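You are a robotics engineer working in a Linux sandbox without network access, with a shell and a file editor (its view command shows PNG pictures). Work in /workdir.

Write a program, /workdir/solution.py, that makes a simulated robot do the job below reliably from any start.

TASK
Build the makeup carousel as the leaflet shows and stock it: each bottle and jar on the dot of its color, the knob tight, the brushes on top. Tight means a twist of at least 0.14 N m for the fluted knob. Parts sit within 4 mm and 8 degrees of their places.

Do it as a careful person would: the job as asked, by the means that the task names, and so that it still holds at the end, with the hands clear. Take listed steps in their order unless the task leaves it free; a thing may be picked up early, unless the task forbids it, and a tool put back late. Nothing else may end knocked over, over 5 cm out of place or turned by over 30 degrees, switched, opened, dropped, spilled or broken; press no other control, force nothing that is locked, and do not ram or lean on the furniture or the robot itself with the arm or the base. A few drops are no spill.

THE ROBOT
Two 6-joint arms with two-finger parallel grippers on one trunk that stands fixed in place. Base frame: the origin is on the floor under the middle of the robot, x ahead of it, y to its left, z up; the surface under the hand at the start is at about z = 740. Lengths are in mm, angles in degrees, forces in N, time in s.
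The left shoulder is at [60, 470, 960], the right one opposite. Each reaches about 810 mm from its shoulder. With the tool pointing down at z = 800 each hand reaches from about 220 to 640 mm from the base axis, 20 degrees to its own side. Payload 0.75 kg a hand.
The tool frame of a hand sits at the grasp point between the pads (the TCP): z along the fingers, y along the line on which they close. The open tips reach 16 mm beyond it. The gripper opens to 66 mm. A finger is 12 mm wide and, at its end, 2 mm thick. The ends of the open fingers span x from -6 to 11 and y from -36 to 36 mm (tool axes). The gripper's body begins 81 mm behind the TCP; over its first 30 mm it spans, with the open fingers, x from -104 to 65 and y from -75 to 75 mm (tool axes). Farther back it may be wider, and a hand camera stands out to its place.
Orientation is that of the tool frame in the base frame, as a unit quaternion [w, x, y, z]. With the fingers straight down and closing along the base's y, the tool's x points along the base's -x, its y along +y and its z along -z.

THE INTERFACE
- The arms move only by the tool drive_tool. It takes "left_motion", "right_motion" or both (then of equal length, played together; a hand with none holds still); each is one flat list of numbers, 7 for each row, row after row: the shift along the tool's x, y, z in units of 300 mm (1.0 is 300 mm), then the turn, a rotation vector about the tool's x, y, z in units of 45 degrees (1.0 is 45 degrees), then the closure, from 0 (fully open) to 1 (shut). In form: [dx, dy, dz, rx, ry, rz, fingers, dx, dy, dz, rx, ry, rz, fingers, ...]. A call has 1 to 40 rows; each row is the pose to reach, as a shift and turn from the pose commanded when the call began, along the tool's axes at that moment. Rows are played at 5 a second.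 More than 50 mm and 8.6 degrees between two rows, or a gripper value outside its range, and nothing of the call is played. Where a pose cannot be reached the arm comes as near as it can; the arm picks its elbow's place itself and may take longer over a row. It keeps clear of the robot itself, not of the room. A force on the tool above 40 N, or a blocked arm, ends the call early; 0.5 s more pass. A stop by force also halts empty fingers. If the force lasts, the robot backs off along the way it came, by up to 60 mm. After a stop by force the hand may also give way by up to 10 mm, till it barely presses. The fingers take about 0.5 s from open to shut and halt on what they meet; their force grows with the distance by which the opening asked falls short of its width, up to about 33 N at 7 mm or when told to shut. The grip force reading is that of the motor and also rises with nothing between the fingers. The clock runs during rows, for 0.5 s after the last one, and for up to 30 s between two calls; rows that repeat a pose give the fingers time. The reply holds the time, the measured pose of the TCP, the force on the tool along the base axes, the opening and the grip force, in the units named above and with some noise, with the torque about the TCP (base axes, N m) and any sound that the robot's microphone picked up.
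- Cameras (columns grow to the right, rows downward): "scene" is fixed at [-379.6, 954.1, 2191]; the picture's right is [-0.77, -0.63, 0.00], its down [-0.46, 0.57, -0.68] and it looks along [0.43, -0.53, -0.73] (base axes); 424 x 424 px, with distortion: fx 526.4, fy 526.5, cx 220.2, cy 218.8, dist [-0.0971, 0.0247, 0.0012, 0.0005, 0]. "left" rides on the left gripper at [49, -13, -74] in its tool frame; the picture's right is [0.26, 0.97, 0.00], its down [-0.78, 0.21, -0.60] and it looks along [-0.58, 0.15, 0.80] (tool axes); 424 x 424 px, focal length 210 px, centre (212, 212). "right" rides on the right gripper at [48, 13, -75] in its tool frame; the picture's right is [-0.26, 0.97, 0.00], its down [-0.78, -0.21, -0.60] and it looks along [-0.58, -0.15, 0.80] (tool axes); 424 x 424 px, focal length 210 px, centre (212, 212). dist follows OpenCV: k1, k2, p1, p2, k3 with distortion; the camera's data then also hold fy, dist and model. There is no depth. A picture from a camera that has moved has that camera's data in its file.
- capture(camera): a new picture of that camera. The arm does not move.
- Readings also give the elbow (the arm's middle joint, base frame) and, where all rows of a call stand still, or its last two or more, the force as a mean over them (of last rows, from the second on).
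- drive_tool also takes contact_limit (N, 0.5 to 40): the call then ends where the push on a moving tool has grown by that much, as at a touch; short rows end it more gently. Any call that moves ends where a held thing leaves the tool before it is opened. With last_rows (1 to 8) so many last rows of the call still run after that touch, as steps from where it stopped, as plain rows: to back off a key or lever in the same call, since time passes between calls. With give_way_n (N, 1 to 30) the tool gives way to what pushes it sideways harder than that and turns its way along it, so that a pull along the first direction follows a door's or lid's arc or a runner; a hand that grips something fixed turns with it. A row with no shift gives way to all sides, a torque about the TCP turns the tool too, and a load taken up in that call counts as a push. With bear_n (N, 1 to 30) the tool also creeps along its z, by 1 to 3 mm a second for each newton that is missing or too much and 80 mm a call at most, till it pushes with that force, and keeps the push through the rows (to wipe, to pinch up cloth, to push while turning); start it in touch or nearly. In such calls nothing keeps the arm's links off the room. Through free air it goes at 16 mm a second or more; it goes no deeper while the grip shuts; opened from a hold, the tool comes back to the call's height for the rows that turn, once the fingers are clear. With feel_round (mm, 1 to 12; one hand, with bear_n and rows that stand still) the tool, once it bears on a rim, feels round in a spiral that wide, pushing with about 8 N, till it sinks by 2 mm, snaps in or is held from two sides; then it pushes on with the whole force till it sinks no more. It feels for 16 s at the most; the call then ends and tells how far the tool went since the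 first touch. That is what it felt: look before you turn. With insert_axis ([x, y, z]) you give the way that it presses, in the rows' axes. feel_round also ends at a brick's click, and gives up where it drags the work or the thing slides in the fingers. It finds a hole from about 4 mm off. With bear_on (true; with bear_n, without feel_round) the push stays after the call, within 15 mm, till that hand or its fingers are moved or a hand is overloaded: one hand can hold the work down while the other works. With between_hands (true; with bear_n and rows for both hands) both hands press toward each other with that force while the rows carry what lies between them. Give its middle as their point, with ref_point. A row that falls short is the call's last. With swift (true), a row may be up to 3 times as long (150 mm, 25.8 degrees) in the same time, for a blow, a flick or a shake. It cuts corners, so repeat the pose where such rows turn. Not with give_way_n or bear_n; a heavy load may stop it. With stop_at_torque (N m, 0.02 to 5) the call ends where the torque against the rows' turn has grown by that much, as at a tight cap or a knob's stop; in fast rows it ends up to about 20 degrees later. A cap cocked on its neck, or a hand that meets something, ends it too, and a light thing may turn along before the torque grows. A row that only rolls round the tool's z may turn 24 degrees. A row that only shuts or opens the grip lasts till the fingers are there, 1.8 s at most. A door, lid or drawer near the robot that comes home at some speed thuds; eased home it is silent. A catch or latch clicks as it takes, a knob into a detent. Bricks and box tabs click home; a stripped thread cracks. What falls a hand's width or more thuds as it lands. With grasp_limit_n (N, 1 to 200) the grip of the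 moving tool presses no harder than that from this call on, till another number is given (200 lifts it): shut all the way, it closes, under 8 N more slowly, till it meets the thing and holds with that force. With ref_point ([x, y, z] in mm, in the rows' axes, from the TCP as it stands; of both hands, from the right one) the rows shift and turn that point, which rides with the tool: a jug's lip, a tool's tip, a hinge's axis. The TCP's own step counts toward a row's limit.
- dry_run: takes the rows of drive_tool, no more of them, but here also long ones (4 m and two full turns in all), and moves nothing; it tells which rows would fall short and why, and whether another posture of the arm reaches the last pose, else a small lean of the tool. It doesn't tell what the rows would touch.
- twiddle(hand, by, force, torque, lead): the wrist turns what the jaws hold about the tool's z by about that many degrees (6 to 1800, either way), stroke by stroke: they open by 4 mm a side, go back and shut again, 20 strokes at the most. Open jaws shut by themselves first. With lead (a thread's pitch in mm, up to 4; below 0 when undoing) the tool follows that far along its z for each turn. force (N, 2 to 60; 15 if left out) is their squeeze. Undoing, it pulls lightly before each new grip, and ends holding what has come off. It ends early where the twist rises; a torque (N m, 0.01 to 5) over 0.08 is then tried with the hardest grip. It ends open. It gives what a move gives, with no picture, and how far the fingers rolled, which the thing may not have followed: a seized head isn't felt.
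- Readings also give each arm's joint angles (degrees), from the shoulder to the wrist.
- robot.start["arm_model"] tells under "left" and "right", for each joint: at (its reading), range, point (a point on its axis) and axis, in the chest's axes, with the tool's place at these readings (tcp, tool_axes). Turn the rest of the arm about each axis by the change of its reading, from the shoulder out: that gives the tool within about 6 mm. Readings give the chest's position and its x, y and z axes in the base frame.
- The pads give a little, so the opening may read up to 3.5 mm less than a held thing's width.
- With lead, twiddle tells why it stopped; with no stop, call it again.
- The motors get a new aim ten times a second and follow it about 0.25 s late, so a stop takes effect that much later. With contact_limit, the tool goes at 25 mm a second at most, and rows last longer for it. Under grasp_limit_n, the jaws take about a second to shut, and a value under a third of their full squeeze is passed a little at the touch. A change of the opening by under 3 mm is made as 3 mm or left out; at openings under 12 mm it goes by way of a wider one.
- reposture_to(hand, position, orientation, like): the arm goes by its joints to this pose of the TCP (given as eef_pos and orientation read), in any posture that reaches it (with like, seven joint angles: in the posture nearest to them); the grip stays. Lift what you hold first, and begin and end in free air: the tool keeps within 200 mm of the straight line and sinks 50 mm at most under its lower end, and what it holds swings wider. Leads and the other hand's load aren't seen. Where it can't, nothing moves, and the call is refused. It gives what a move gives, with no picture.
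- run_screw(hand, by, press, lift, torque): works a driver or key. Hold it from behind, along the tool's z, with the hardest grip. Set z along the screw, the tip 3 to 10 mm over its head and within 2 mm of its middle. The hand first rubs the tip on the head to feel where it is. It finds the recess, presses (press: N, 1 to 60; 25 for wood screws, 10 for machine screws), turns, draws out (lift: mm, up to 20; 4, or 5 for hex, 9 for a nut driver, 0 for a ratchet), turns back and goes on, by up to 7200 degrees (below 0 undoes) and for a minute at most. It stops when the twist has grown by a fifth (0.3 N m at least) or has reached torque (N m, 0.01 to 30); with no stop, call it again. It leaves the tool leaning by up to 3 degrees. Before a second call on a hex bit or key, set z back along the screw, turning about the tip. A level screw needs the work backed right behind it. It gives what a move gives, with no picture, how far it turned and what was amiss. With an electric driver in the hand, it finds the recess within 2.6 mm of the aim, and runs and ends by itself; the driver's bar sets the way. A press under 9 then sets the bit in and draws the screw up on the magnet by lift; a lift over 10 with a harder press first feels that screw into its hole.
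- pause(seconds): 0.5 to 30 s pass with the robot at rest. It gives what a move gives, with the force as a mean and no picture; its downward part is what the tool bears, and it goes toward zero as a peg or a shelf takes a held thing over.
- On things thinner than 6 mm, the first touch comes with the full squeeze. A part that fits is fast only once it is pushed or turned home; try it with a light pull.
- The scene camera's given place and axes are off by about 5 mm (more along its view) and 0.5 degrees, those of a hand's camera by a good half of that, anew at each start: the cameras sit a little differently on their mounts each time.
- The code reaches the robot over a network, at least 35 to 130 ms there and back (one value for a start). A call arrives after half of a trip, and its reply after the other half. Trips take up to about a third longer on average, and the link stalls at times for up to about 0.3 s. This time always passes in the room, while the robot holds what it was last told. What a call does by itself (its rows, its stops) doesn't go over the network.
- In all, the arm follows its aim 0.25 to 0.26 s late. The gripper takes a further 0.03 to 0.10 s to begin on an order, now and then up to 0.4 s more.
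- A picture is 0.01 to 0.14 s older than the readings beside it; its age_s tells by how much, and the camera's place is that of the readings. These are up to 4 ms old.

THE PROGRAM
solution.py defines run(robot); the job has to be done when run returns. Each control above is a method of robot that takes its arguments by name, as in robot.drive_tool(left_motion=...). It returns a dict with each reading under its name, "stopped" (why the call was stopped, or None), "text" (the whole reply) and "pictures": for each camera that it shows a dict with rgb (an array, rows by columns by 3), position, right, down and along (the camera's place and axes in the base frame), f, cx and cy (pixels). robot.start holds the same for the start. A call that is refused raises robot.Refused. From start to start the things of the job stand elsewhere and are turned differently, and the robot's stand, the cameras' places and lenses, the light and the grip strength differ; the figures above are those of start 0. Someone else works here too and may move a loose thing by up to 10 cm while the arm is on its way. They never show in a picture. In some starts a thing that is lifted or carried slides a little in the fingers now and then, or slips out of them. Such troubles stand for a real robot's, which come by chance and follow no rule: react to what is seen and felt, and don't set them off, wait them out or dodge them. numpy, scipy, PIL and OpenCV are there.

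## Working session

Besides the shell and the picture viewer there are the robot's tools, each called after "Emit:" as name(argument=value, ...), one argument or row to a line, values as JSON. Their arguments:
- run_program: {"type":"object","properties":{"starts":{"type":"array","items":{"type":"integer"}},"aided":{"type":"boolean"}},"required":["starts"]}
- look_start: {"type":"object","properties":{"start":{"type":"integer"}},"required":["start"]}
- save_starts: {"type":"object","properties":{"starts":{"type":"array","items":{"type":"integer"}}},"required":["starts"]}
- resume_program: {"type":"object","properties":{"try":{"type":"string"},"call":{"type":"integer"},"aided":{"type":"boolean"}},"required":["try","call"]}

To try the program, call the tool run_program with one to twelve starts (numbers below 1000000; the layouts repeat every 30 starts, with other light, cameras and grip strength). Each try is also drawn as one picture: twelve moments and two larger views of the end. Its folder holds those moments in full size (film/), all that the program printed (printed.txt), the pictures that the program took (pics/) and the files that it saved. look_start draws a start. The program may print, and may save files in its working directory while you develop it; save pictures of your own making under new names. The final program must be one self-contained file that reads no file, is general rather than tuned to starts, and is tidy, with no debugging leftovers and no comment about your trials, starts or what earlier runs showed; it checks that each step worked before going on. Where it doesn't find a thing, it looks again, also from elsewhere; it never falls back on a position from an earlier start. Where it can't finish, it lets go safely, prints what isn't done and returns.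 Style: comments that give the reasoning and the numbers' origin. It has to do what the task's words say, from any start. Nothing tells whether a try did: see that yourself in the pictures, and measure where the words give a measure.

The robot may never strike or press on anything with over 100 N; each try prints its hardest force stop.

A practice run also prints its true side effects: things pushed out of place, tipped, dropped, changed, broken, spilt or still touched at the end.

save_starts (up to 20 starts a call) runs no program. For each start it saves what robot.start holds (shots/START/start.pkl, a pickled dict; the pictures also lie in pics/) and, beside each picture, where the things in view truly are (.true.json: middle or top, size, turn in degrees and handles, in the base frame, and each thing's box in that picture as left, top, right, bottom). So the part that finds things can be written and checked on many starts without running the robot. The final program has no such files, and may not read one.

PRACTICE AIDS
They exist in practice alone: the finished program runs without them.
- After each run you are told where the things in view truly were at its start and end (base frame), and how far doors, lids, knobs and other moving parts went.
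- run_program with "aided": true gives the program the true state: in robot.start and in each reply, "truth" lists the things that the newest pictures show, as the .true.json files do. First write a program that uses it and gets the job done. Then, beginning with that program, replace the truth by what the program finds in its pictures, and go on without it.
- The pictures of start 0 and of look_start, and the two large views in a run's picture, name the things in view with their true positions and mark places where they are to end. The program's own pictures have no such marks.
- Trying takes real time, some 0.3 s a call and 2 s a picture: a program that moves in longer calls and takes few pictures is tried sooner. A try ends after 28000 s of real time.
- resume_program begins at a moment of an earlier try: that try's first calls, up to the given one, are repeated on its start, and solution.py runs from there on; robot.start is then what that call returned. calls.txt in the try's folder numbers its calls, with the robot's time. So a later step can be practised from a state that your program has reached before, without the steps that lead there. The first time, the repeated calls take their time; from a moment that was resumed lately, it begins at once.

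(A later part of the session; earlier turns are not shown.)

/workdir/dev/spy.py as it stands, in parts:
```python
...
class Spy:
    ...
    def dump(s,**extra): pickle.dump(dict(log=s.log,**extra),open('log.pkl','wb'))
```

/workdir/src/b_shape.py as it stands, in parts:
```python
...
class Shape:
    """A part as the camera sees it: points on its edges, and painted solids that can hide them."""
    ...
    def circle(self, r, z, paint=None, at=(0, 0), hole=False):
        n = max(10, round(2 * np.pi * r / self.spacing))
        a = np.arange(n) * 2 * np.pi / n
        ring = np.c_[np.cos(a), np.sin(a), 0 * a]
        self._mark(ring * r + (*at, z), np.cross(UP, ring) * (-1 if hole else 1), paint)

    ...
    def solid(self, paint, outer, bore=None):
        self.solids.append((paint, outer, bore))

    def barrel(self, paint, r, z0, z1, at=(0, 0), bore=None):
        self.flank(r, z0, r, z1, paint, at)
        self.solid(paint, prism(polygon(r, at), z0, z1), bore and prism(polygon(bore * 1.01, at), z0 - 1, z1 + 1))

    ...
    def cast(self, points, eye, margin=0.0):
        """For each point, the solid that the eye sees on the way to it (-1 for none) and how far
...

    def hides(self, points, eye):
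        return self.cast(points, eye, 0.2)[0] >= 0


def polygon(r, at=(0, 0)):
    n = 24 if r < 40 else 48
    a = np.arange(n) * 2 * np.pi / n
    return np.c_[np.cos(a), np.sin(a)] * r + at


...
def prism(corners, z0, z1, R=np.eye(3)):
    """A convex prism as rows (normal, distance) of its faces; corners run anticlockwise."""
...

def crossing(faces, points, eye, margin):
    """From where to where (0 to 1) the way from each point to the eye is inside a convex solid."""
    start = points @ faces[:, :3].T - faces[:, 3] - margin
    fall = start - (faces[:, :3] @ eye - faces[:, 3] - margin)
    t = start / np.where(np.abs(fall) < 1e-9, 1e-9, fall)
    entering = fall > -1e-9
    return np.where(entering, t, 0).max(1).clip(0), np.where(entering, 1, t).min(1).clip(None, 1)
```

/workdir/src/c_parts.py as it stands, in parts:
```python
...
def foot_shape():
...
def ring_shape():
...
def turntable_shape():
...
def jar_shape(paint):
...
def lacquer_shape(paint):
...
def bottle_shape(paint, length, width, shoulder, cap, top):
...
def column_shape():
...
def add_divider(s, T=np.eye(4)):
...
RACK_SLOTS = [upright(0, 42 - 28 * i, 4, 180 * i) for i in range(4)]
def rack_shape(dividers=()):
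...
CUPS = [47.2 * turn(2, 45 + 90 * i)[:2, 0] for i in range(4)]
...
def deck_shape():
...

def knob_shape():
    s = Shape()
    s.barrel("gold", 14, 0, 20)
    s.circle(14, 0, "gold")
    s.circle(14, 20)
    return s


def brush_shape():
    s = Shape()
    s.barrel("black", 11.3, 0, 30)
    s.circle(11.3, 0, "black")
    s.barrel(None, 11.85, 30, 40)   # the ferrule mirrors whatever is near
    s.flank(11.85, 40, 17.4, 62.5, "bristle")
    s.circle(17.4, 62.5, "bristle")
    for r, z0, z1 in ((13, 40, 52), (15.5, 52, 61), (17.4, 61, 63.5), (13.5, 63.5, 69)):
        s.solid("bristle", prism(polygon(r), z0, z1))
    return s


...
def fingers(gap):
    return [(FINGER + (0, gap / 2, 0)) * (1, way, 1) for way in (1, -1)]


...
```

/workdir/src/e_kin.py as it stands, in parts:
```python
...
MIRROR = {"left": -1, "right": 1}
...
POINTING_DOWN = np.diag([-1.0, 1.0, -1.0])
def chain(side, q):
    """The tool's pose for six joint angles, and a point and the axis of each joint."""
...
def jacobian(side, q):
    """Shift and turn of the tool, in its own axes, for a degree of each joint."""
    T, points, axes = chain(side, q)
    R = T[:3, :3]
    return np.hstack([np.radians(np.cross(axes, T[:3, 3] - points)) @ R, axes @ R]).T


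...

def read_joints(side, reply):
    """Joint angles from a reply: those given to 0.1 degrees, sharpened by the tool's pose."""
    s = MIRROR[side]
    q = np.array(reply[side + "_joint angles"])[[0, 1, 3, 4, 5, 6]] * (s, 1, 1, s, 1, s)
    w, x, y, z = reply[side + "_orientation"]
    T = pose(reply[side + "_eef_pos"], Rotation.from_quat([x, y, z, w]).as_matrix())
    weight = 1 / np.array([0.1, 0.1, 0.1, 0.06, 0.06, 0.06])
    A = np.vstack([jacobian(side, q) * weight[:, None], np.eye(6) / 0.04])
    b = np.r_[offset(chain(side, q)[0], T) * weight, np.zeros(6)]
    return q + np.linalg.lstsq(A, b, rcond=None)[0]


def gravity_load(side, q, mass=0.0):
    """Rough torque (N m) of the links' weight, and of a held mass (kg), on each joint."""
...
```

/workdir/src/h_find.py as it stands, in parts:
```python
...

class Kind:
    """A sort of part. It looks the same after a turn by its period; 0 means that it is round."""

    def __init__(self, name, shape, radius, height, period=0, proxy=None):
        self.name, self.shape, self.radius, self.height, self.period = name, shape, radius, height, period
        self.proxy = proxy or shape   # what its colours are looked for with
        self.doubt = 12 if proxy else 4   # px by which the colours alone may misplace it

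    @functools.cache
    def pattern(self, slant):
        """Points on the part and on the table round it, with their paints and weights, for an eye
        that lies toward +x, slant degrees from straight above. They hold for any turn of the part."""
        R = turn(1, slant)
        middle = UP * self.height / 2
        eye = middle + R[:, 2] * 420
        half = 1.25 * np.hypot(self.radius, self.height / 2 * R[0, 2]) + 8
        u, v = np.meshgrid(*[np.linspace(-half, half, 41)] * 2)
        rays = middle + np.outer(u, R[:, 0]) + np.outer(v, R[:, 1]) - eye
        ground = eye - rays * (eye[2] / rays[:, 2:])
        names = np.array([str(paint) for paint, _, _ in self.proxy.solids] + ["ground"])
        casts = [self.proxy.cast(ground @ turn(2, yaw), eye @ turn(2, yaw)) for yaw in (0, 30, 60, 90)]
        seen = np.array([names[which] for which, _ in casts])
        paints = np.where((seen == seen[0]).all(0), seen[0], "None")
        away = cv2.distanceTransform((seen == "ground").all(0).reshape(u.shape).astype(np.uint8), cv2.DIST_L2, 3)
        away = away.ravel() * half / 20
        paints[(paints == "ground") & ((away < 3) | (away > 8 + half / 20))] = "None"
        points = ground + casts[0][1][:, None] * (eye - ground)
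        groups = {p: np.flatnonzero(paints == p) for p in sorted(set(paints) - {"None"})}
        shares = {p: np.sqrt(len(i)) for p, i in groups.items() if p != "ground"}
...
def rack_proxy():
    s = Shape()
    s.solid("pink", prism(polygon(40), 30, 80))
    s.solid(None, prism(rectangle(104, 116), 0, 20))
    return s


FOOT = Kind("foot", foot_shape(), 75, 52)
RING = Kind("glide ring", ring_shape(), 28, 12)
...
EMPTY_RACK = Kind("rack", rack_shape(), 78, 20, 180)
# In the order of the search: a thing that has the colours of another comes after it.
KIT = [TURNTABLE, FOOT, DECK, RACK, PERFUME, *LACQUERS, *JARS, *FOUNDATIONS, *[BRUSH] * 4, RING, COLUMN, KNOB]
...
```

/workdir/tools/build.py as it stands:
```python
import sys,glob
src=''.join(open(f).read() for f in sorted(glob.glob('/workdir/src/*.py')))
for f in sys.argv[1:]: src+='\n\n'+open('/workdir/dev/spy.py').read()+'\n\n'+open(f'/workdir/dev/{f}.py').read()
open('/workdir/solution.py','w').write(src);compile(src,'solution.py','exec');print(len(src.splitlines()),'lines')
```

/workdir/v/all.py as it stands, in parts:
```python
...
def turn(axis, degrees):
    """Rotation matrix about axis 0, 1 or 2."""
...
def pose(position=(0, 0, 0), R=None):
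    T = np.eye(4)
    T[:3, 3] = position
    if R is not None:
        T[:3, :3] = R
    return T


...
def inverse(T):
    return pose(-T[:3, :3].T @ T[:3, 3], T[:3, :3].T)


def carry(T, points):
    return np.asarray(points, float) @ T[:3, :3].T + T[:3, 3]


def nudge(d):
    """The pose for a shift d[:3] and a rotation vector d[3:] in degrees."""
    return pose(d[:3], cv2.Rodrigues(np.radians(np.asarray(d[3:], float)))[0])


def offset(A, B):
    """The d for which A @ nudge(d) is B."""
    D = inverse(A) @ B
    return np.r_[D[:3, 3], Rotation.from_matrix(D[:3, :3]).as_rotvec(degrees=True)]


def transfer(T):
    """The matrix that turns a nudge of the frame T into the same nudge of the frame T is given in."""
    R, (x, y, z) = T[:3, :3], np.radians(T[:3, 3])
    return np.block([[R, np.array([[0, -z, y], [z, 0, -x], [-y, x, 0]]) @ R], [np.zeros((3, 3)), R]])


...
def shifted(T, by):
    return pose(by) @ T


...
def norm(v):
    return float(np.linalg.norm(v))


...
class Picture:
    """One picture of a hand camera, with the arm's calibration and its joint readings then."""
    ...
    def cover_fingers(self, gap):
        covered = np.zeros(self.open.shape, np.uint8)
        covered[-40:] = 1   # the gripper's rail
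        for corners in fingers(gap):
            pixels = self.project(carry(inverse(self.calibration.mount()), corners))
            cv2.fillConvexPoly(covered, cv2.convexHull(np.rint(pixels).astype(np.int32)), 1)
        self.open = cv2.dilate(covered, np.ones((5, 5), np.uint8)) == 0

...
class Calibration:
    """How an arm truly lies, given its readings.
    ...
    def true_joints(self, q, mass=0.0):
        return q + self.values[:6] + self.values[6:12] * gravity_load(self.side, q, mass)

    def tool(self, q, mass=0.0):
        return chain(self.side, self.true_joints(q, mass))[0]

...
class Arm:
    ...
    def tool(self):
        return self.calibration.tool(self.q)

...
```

View /workdir/v/a.png

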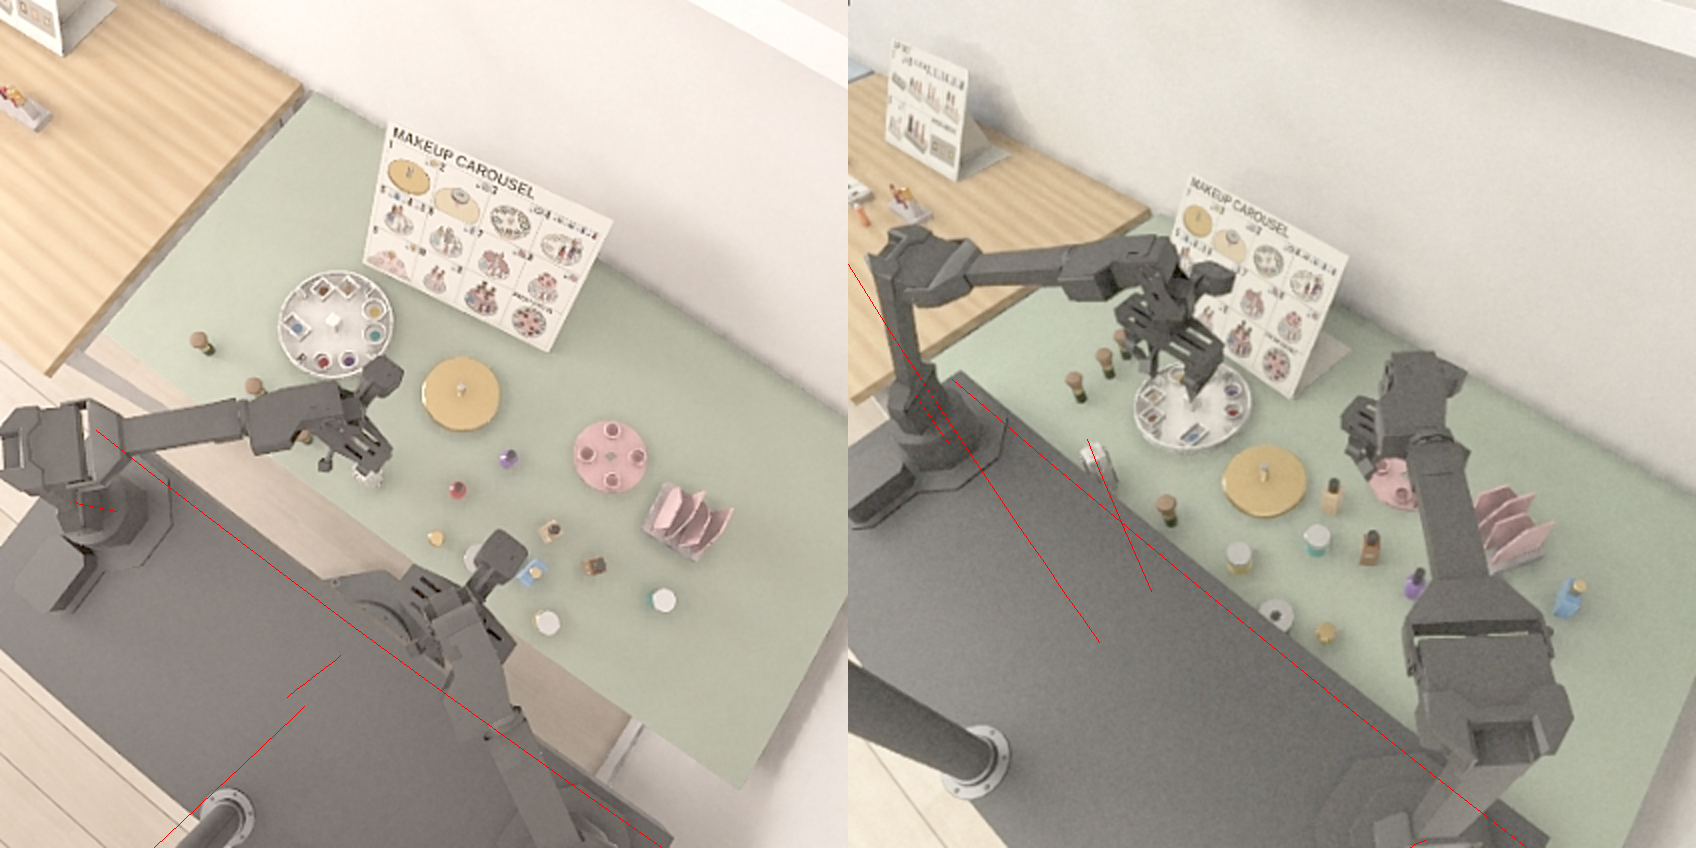

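```bash
cd /workdir
python3 - <<'E'
p='src/b_shape.py';s=open(p).read()
s=s.replace('''    def hides(self, points, eye):
        return self.cast(points, eye, 0.2)[0] >= 0
''','''    def hides(self, points, eye):
        return self.cast(points, eye, 0.2)[0] >= 0

    def distance(self, points):
        """How far each point lies outside the part, at the least."""
        return np.min([outside(outer, points) if bore is None else
                       np.maximum(outside(outer, points), -outside(bore, points))
                       for _, outer, bore in self.solids], 0)
''').replace('''def crossing(''','''def outside(faces, points):
    return (points @ faces[:, :3].T - faces[:, 3]).max(1)


def crossing(''')
s=s.rstrip()+'\n'
open(p,'w').write(s)
p='src/c_parts.py';s=open(p).read()
a=s.index('def knob_shape');b=s.index('def brush_shape')
s=s[:a]+'''def knob_shape():
    s = Shape(1.47)
    s.barrel(None, 8.7, 0, 20.7)   # the hub and the flutes mirror whatever is near
    s.circle(8.7, 0)
    s.barrel(None, 14.8, 20.7, 34)
    s.circle(14.8, 20.7)
    s.solid("gold", prism(polygon(11.9), 34, 36.7))
    s.circle(11.9, 36.7)
    return s


'''+s[b:]
s+='''

@functools.cache
def hand_balls(side, gap):
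    """Balls (middle and radius, in the tool's frame) that fill a hand, up to its wrist."""
    share = np.linspace(0, 1, 12)[:, None, None] ** 1.5
    edges = np.vstack([(c[:4] + share * (c[4:] - c[:4])).reshape(-1, 3) for c in fingers(gap)])
    body = ([(0, y, -83, 23) for y in np.linspace(-56, 56, 7)]   # the rail
            + [(x, way * (gap / 2 + 20), -54, 17) for x in (-12, 8) for way in (1, -1)]   # the fingers' roots
            + [(54, 13 * MIRROR[side], -80, 16), (-80, -8, -120, 28), (-80, 8, -120, 28)]   # cameras
            + [(0, 0, z, 38) for z in (-125, -160, -200)])
    return np.vstack([np.c_[edges, np.zeros(len(edges))], body])
'''
open(p,'w').write(s)
p='src/e_kin.py';s=open(p).read()
s=s.replace('''def read_joints''','''def strain(q):
    """How awkward a posture is: 0 well inside the joints' ranges, infinite outside them."""
    if q is None:
        return np.inf
    # The limits keep some degrees for corrections, and keep off the straight elbow and wrist.
    room = np.minimum(q - (-100, -95, 27, -100, 18, -160), (130, 66, 165, 100, 120, 160) - q)
    return np.inf if room.min() < 0 else float((np.clip(1 - room / (10, 8, 30, 60, 20, 30), 0, 1) ** 2).sum())


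def read_joints''')
open(p,'w').write(s)
p='src/h_find.py';s=open(p).read()
s=s.replace('''    """A sort of part. It looks the same after a turn by its period; 0 means that it is round."""

    def __init__(self, name, shape, radius, height, period=0, proxy=None):
        self.name, self.shape, self.radius, self.height, self.period = name, shape, radius, height, period
''','''    """A sort of part. It looks the same after a turn by its period; 0 means that it is round.
    Its mass (kg) matters only where it makes the arm sag."""

    def __init__(self, name, shape, radius, height, period=0, grip=None, mass=0.05, proxy=None):
        self.name, self.shape, self.radius, self.height, self.period = name, shape, radius, height, period
        self.grip, self.mass = grip, mass
''')
s=s.replace('''class Kind:''','''# Where the pads go on a part, how wide it is there, and the turns at which they lie flat on it
# (a period as for parts). The fingertips reach 9 mm lower than these points.
Grip = collections.namedtuple("Grip", "points width period")


class Kind:''')
a=s.index('FOOT = Kind');b=s.index('# In the order of the search')
s=s[:a]+'''FOOT = Kind("foot", foot_shape(), 75, 52, 0, Grip([(0, 0, 32)], 16, 0), 0.75)
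RING = Kind("glide ring", ring_shape(), 28, 12, 0, Grip([(0, 0, 10.5)], 56, 0))
TURNTABLE = Kind("turntable", turntable_shape(), 113, 38, 360, Grip([(0, 0, 22)], 24, 90), 0.35)
JARS = [Kind(p + " jar", jar_shape(p), 20.4, 40, 0, Grip([(0, 0, 32)], 40.8, 0)) for p in ("yellow", "teal")]
LACQUERS = [Kind(p + " lacquer", lacquer_shape(p), 15, 74, 0, Grip([(0, 0, 58)], 16.2, 0)) for p in ("purple", "red")]
PERFUME = Kind("perfume", bottle_shape("blue", 46, 24, 55, "gold", 79), 26, 79, 180, Grip([(0, 0, 67)], 19, 0))
FOUNDATIONS = [Kind(p + " foundation", bottle_shape(p, 27.6, 27.6, 59.4, "black", 83), 20, 83, 90,
                    Grip([(0, 0, 71)], 19, 0)) for p in ("tan", "brown")]
COLUMN = Kind("column", column_shape(), 24, 122, 90, Grip([(0, 0, 88)], 46, 90), 0.1)
DIVIDER = Kind("divider", add_divider(Shape()), 44, 100, 360, Grip([(-5, 0, 87)], 4, 180))
DECK = Kind("deck", deck_shape(), 70, 20, 90, Grip([(*at, 17.5) for at in CUPS], 30, 0), 0.12)
KNOB = Kind("knob", knob_shape(), 14.8, 36.7, 0, Grip([(0, 0, 29)], 29.6, 0))
BRUSH = Kind("brush", brush_shape(), 17.4, 71, 0, Grip([(0, 0, 61)], 34.8, 0))
RACK = Kind("rack", rack_shape(RACK_SLOTS), 70, 104, 180, proxy=rack_proxy())
EMPTY_RACK = Kind("rack", rack_shape(), 78, 20, 180)
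'''+s[b:]
open(p,'w').write(s)
E
cat > src/g_arm.py <<'E'


# -------------------------------------------------------------------------------- motion

OPEN = 66.0
PAD = np.array([1.5, 0.0, 8.0])   # the middle of the pads, in the tool's frame
STIFFNESS = np.array([0.75, 4.6, 4.0, 1.4, 0.65, 0.18])   # N m for a degree between aim and reading
# Friction: by how many degrees each joint's aim leads its reading at rest (row 0), while it
# moves up (row 1) and while it moves down (row -1), and how much a short move of it scatters.
LEAD = np.array([[0, -0.15, 0, 0, 0, 0], [0.1, 0.3, 0.45, 0.35, 0.22, 0.2], [-0.1, -1.4, -0.45, -0.35, -0.22, -0.2]])
SCATTER = np.array([0.06, 0.15, 0.15, 0.2, 0.13, 0.15])


class Trouble(Exception):
    """A step did not work; the message says how."""


class Arm:
    """One arm. It takes true poses, and makes up for its readings' errors and its friction."""

    def __init__(self, robot, side):
        self.robot, self.side = robot, side
        self.calibration = Calibration(side)
        self.closure = 0.0
        self.held = None
        self.note(robot.start)
        self.aim = self.q.copy()
        self.bias = np.zeros(6)   # what the last moves needed on top of LEAD

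    def note(self, reply):
        self.reply = reply
        self.q = read_joints(self.side, reply)
        self.gap = reply[self.side + "_finger_gap"]

    @property
    def T(self):
        return self.calibration.tool(self.q)

    def balls(self, q, gap):
        """Balls that fill the hand and the forearm."""
        T, joints, _ = chain(self.side, self.calibration.true_joints(q))
        hand = hand_balls(self.side, round(gap))
        forearm = np.c_[np.linspace(joints[3], joints[2], 8), np.full(8, 40)]
        return np.vstack([np.c_[carry(T, hand[:, :3]), hand[:, 3]], forearm])

    def reading_for(self, T):
        q = self.calibration.reading_for(T)
        if q is None:
            raise Trouble("the %s arm cannot reach there" % self.side)
        return q

    def lead(self, q, ways):
        sag = gravity_load(self.side, q, self.held.kind.mass) - gravity_load(self.side, q) if self.held else 0
        return LEAD[ways, np.arange(6)] + self.bias - sag / STIFFNESS

    def play(self, aims, **options):
        """Plays joint aims as rows. Returns False if the robot ended the call early."""
        steps = [self.aim]
        for aim in aims:
            d = offset(chain(self.side, steps[-1])[0], chain(self.side, aim)[0])
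            n = 1 + int(max(norm(d[:3]) / 40, norm(d[3:]) / 7.5))   # within the limits for a row
            steps += list(np.linspace(steps[-1], aim, n + 1)[1:])
        # Twenty rows turn by less than half a circle, so their rotation vectors stay unambiguous.
        for first in range(1, len(steps), 20):
            start, batch = chain(self.side, self.aim)[0], steps[first:first + 20]
            rows = [np.r_[offset(start, chain(self.side, aim)[0]) / np.repeat((300, 45), 3), self.closure]
                    for aim in batch]
            self.note(self.robot.drive_tool(**{self.side + "_motion": np.ravel(rows).tolist()}, **options))
            if self.reply["stopped"] or "out of reach" in self.reply["text"]:
                self.aim = self.q.copy()
                return False
            self.aim = batch[-1]
        return True

    def track(self, readings, free=True):
        """Leads the joints through a list of readings. In free air, it learns from how they follow."""
        aims, before, ways, runs = [], self.q, np.zeros(6, int), np.zeros(6)
        for q in readings:
            step = np.where(np.abs(q - before) > 0.03, q - before, 0)
            runs = np.where(step * ways < 0, 0, runs) + np.abs(step)
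            ways = np.where(step != 0, np.sign(step).astype(int), ways)
            before = before + step
            aims.append(q + self.lead(q, ways))
        if not self.play(aims + aims[-1:]):
            raise Trouble("the %s arm was stopped: %s" % (self.side, self.reply["stopped"] or "out of reach"))
        if free:
            self.bias += 0.5 * np.clip(readings[-1] - self.q, -1, 1) * (ways != 0)

    def straight(self, A, B, step):
        """Readings along the straight way between two poses, with a gentle start and end."""
        d = offset(A, B)
        n = 2 + int(1.5 * max(norm(d[:3]) / step, norm(d[3:]) / 7))
        return [self.reading_for(A @ nudge(d * share)) for share in eased(n)]

    def line(self, T, step=25, free=True):
        self.track(self.straight(self.T, T, step), free)

    def settle(self, T, point, spreads, tries=8):
        """Corrects until a point that rides with the tool is where it would be with the tool at T,
        to within spreads (shifts and turns in the base's axes). Returns the miss in their units."""
        frame = pose(point, T[:3, :3].T)
        for attempt in range(tries + 1):
            miss = offset(self.T @ frame, T @ frame) / spreads
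            if norm(miss) < 1 or attempt == tries:
                return norm(miss)
            J = transfer(inverse(frame)) @ jacobian(self.side, self.q) / np.array(spreads)[:, None]
            # Each joint that moves adds its scatter, so as few as possible are to move.
            offers = []
            for chosen in itertools.product((0, 1), repeat=6):
                A = J * chosen
                step = np.linalg.solve(A.T @ A + np.eye(6) / 4, A.T @ miss)
                offers.append((norm(miss - A @ step) ** 2 + norm(A * SCATTER) ** 2, step))
            self.track([self.q + min(offers[1:], key=lambda offer: offer[0])[1]])

    def open_to(self, gap):
        self.closure = 1 - min(gap, OPEN) / OPEN
        self.play([self.aim] * 2)

    def look(self):
        picture = Picture(self.robot.capture(camera=self.side)["pictures"][self.side], self.calibration, self.q)
        picture.cover_fingers(self.gap)
        return picture


def eased(n):
    return (1 - np.cos(np.pi * np.arange(1, n + 1) / n)) / 2


def swing(a, b):
    """Readings between two postures, by the joints."""
    n = 2 + int(1.5 * np.max(np.abs(b - a) / (4, 4, 5, 7, 7, 7)))
    return [a + (b - a) * share for share in eased(n)]
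E
cat > dev/e2.py <<'E'
def tp(p,yaw,tilt): return pose(p,turn(2,yaw)@turn(1,-tilt)@POINTING_DOWN)
def run(robot):
    np.set_printoptions(linewidth=200,suppress=True,precision=2)
    robot=Spy(robot);R=Arm(robot,'right');rs=np.random.RandomState(1);out=[]
    R.track(swing(R.q,R.reading_for(tp((400,-200,1000),45,10))))
    sp=np.array([.4,.4,1.5,1.5,1.5,2]);pt=(0,0,60)
    for i in range(24):
        T=tp((380+rs.uniform(-60,60),-100+rs.uniform(-60,60),930),50+rs.uniform(-40,40),rs.uniform(0,20));F=pose(pt,T[:3,:3].T)
        e=lambda T:offset(R.T@F,T@F)
        R.track(swing(R.q,R.reading_for(shifted(T,(0,0,90)))));R.line(shifted(T,(0,0,20)));e0=e(shifted(T,(0,0,20)))
        R.line(T,8);e1=e(T);n=len(robot.log);m=R.settle(T,pt,sp,10);n=len(robot.log)-n;e2=e(T)
        T2=shifted(T,(0,0,-4));R.line(T2,3);e3=e(T2)
        out.append(np.r_[e0[:3],e1[:3],n,m,e2[:3],e3[:3]]);print(out[-1],R.bias)
        R.line(shifted(T,(0,0,90)))
    out=np.array(out);print('mean',out.mean(0));print('rms',np.sqrt((out**2).mean(0)))
    robot.dump(out=out)
E
python3 tools/build.py e2
```

```text
1215 lines
```

Emit:
run_program(
  starts=[7],
  aided=true,
)

```text
start 7: the program crashed; ended at 98 s after 66 calls; force stops 0; side effects: none; picture: runs/015_start7/film.png
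truly, at the start (base frame, mm): carousel foot middle [425.0, 47.0, 766.0], turned -71.0 degrees; glide ring middle [399.0, -121.0, 746.0], turned -58.0 degrees; big turntable middle [465.0, 392.0, 759.0], turned -164.0 degrees; nail lacquer middle [244.0, -393.0, 777.0], turned 179.0 degrees; nail lacquer middle [373.0, -419.0, 777.0], turned 89.0 degrees; balm jar middle [278.0, -216.0, 760.0], turned -48.0 degrees; balm jar middle [277.0, -53.0, 760.0], turned -126.0 degrees; foundation bottle middle [467.0, -453.0, 781.0], turned -69.0 degrees; foundation bottle middle [572.0, 151.0, 781.0], turned -144.0 degrees; perfume bottle middle [398.0, -243.0, 779.0], turned 176.0 degrees; grooved column middle [254.0, 163.0, 801.0], turned 26.0 degrees; divider middle [468.0, -303.0, 794.0], turned -3.0 degrees; divider middle [467.0, -331.0, 794.0], turned 177.0 degrees; divider middle [465.0, -359.0, 794.0], turned -3.0 degrees; divider middle [464.0, -387.0, 794.0], turned 177.0 degrees; top deck middle [569.0, -159.0, 750.0], turned -7.0 degrees
truly, at the end (base frame, mm): carousel foot middle [425.0, 47.0, 766.0], turned -71.0 degrees; glide ring middle [399.0, -121.0, 746.0], turned -58.0 degrees; big turntable middle [465.0, 392.0, 759.0], turned -164.0 degrees; nail lacquer middle [244.0, -393.0, 777.0], turned 179.0 degrees; nail lacquer middle [373.0, -419.0, 777.0], turned 89.0 degrees; balm jar middle [278.0, -216.0, 760.0], turned -48.0 degrees; balm jar middle [277.0, -53.0, 760.0], turned -126.0 degrees; foundation bottle middle [467.0, -453.0, 781.0], turned -69.0 degrees; foundation bottle middle [572.0, 151.0, 781.0], turned -144.0 degrees; perfume bottle middle [398.0, -243.0, 779.0], turned 176.0 degrees; grooved column middle [254.0, 163.0,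 801.0], turned 26.0 degrees; divider middle [468.0, -303.0, 794.0], turned -3.0 degrees; divider middle [467.0, -331.0, 794.0], turned 177.0 degrees; divider middle [465.0, -359.0, 794.0], turned -3.0 degrees; divider middle [464.0, -387.0, 794.0], turned 177.0 degrees; top deck middle [569.0, -159.0, 750.0], turned -7.0 degrees
[-0.11  0.37  0.4  -0.9   2.17 -0.01  8.    0.8  -0.16  0.2   0.28  0.28 -2.65  0.05] [-0.   -0.21  0.32  0.38 -0.31 -0.17]
[ 0.02  0.98  2.48 -0.65 -0.23  0.7  10.    4.2   0.15  1.29 -3.96 -0.54  0.01  1.21] [ 0.09 -0.08  0.08  0.67 -0.27 -0.19]
[-0.79  1.02  0.89  1.07  1.27  0.79  1.    0.93 -0.24 -0.15  0.88 -0.84  1.19  1.06] [-0.05 -0.29  0.28  0.73 -0.41 -0.34]
[ 0.74  1.15  2.89  2.89 -0.72  2.43  4.    1.   -0.26 -0.22 -0.09 -0.14 -0.31  0.02] [ 0.   -0.17  0.24  0.85 -0.45 -0.34]
[ 0.91 -1.26 -0.73 -0.09 -1.41 -0.1   2.    0.73 -0.25  0.   -0.46 -1.51 -0.82  0.18] [ 0.13 -0.22  0.21  0.54 -0.33 -0.14]
[ 2.31  0.88  4.6  -0.74  2.28 -0.58 10.    1.11 -0.31 -0.24 -0.37  1.75 -1.13  2.  ] [-0.03 -0.53  0.22  0.53 -0.42 -0.06]
Traceback (most recent call last):
  File "solution.py", line 1209, in run
    R.track(swing(R.q,R.reading_for(shifted(T,(0,0,90)))));R.line(shifted(T,(0,0,20)));e0=e(shifted(T,(0,0,20)))
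                      ~~~~~~~~~~~~~^^^^^^^^^^^^^^^^^^^^^
  File "solution.py", line 837, in reading_for
    raise Trouble("the %s arm cannot reach there" % self.side)
<run_path>.Trouble: the right arm cannot reach there
```

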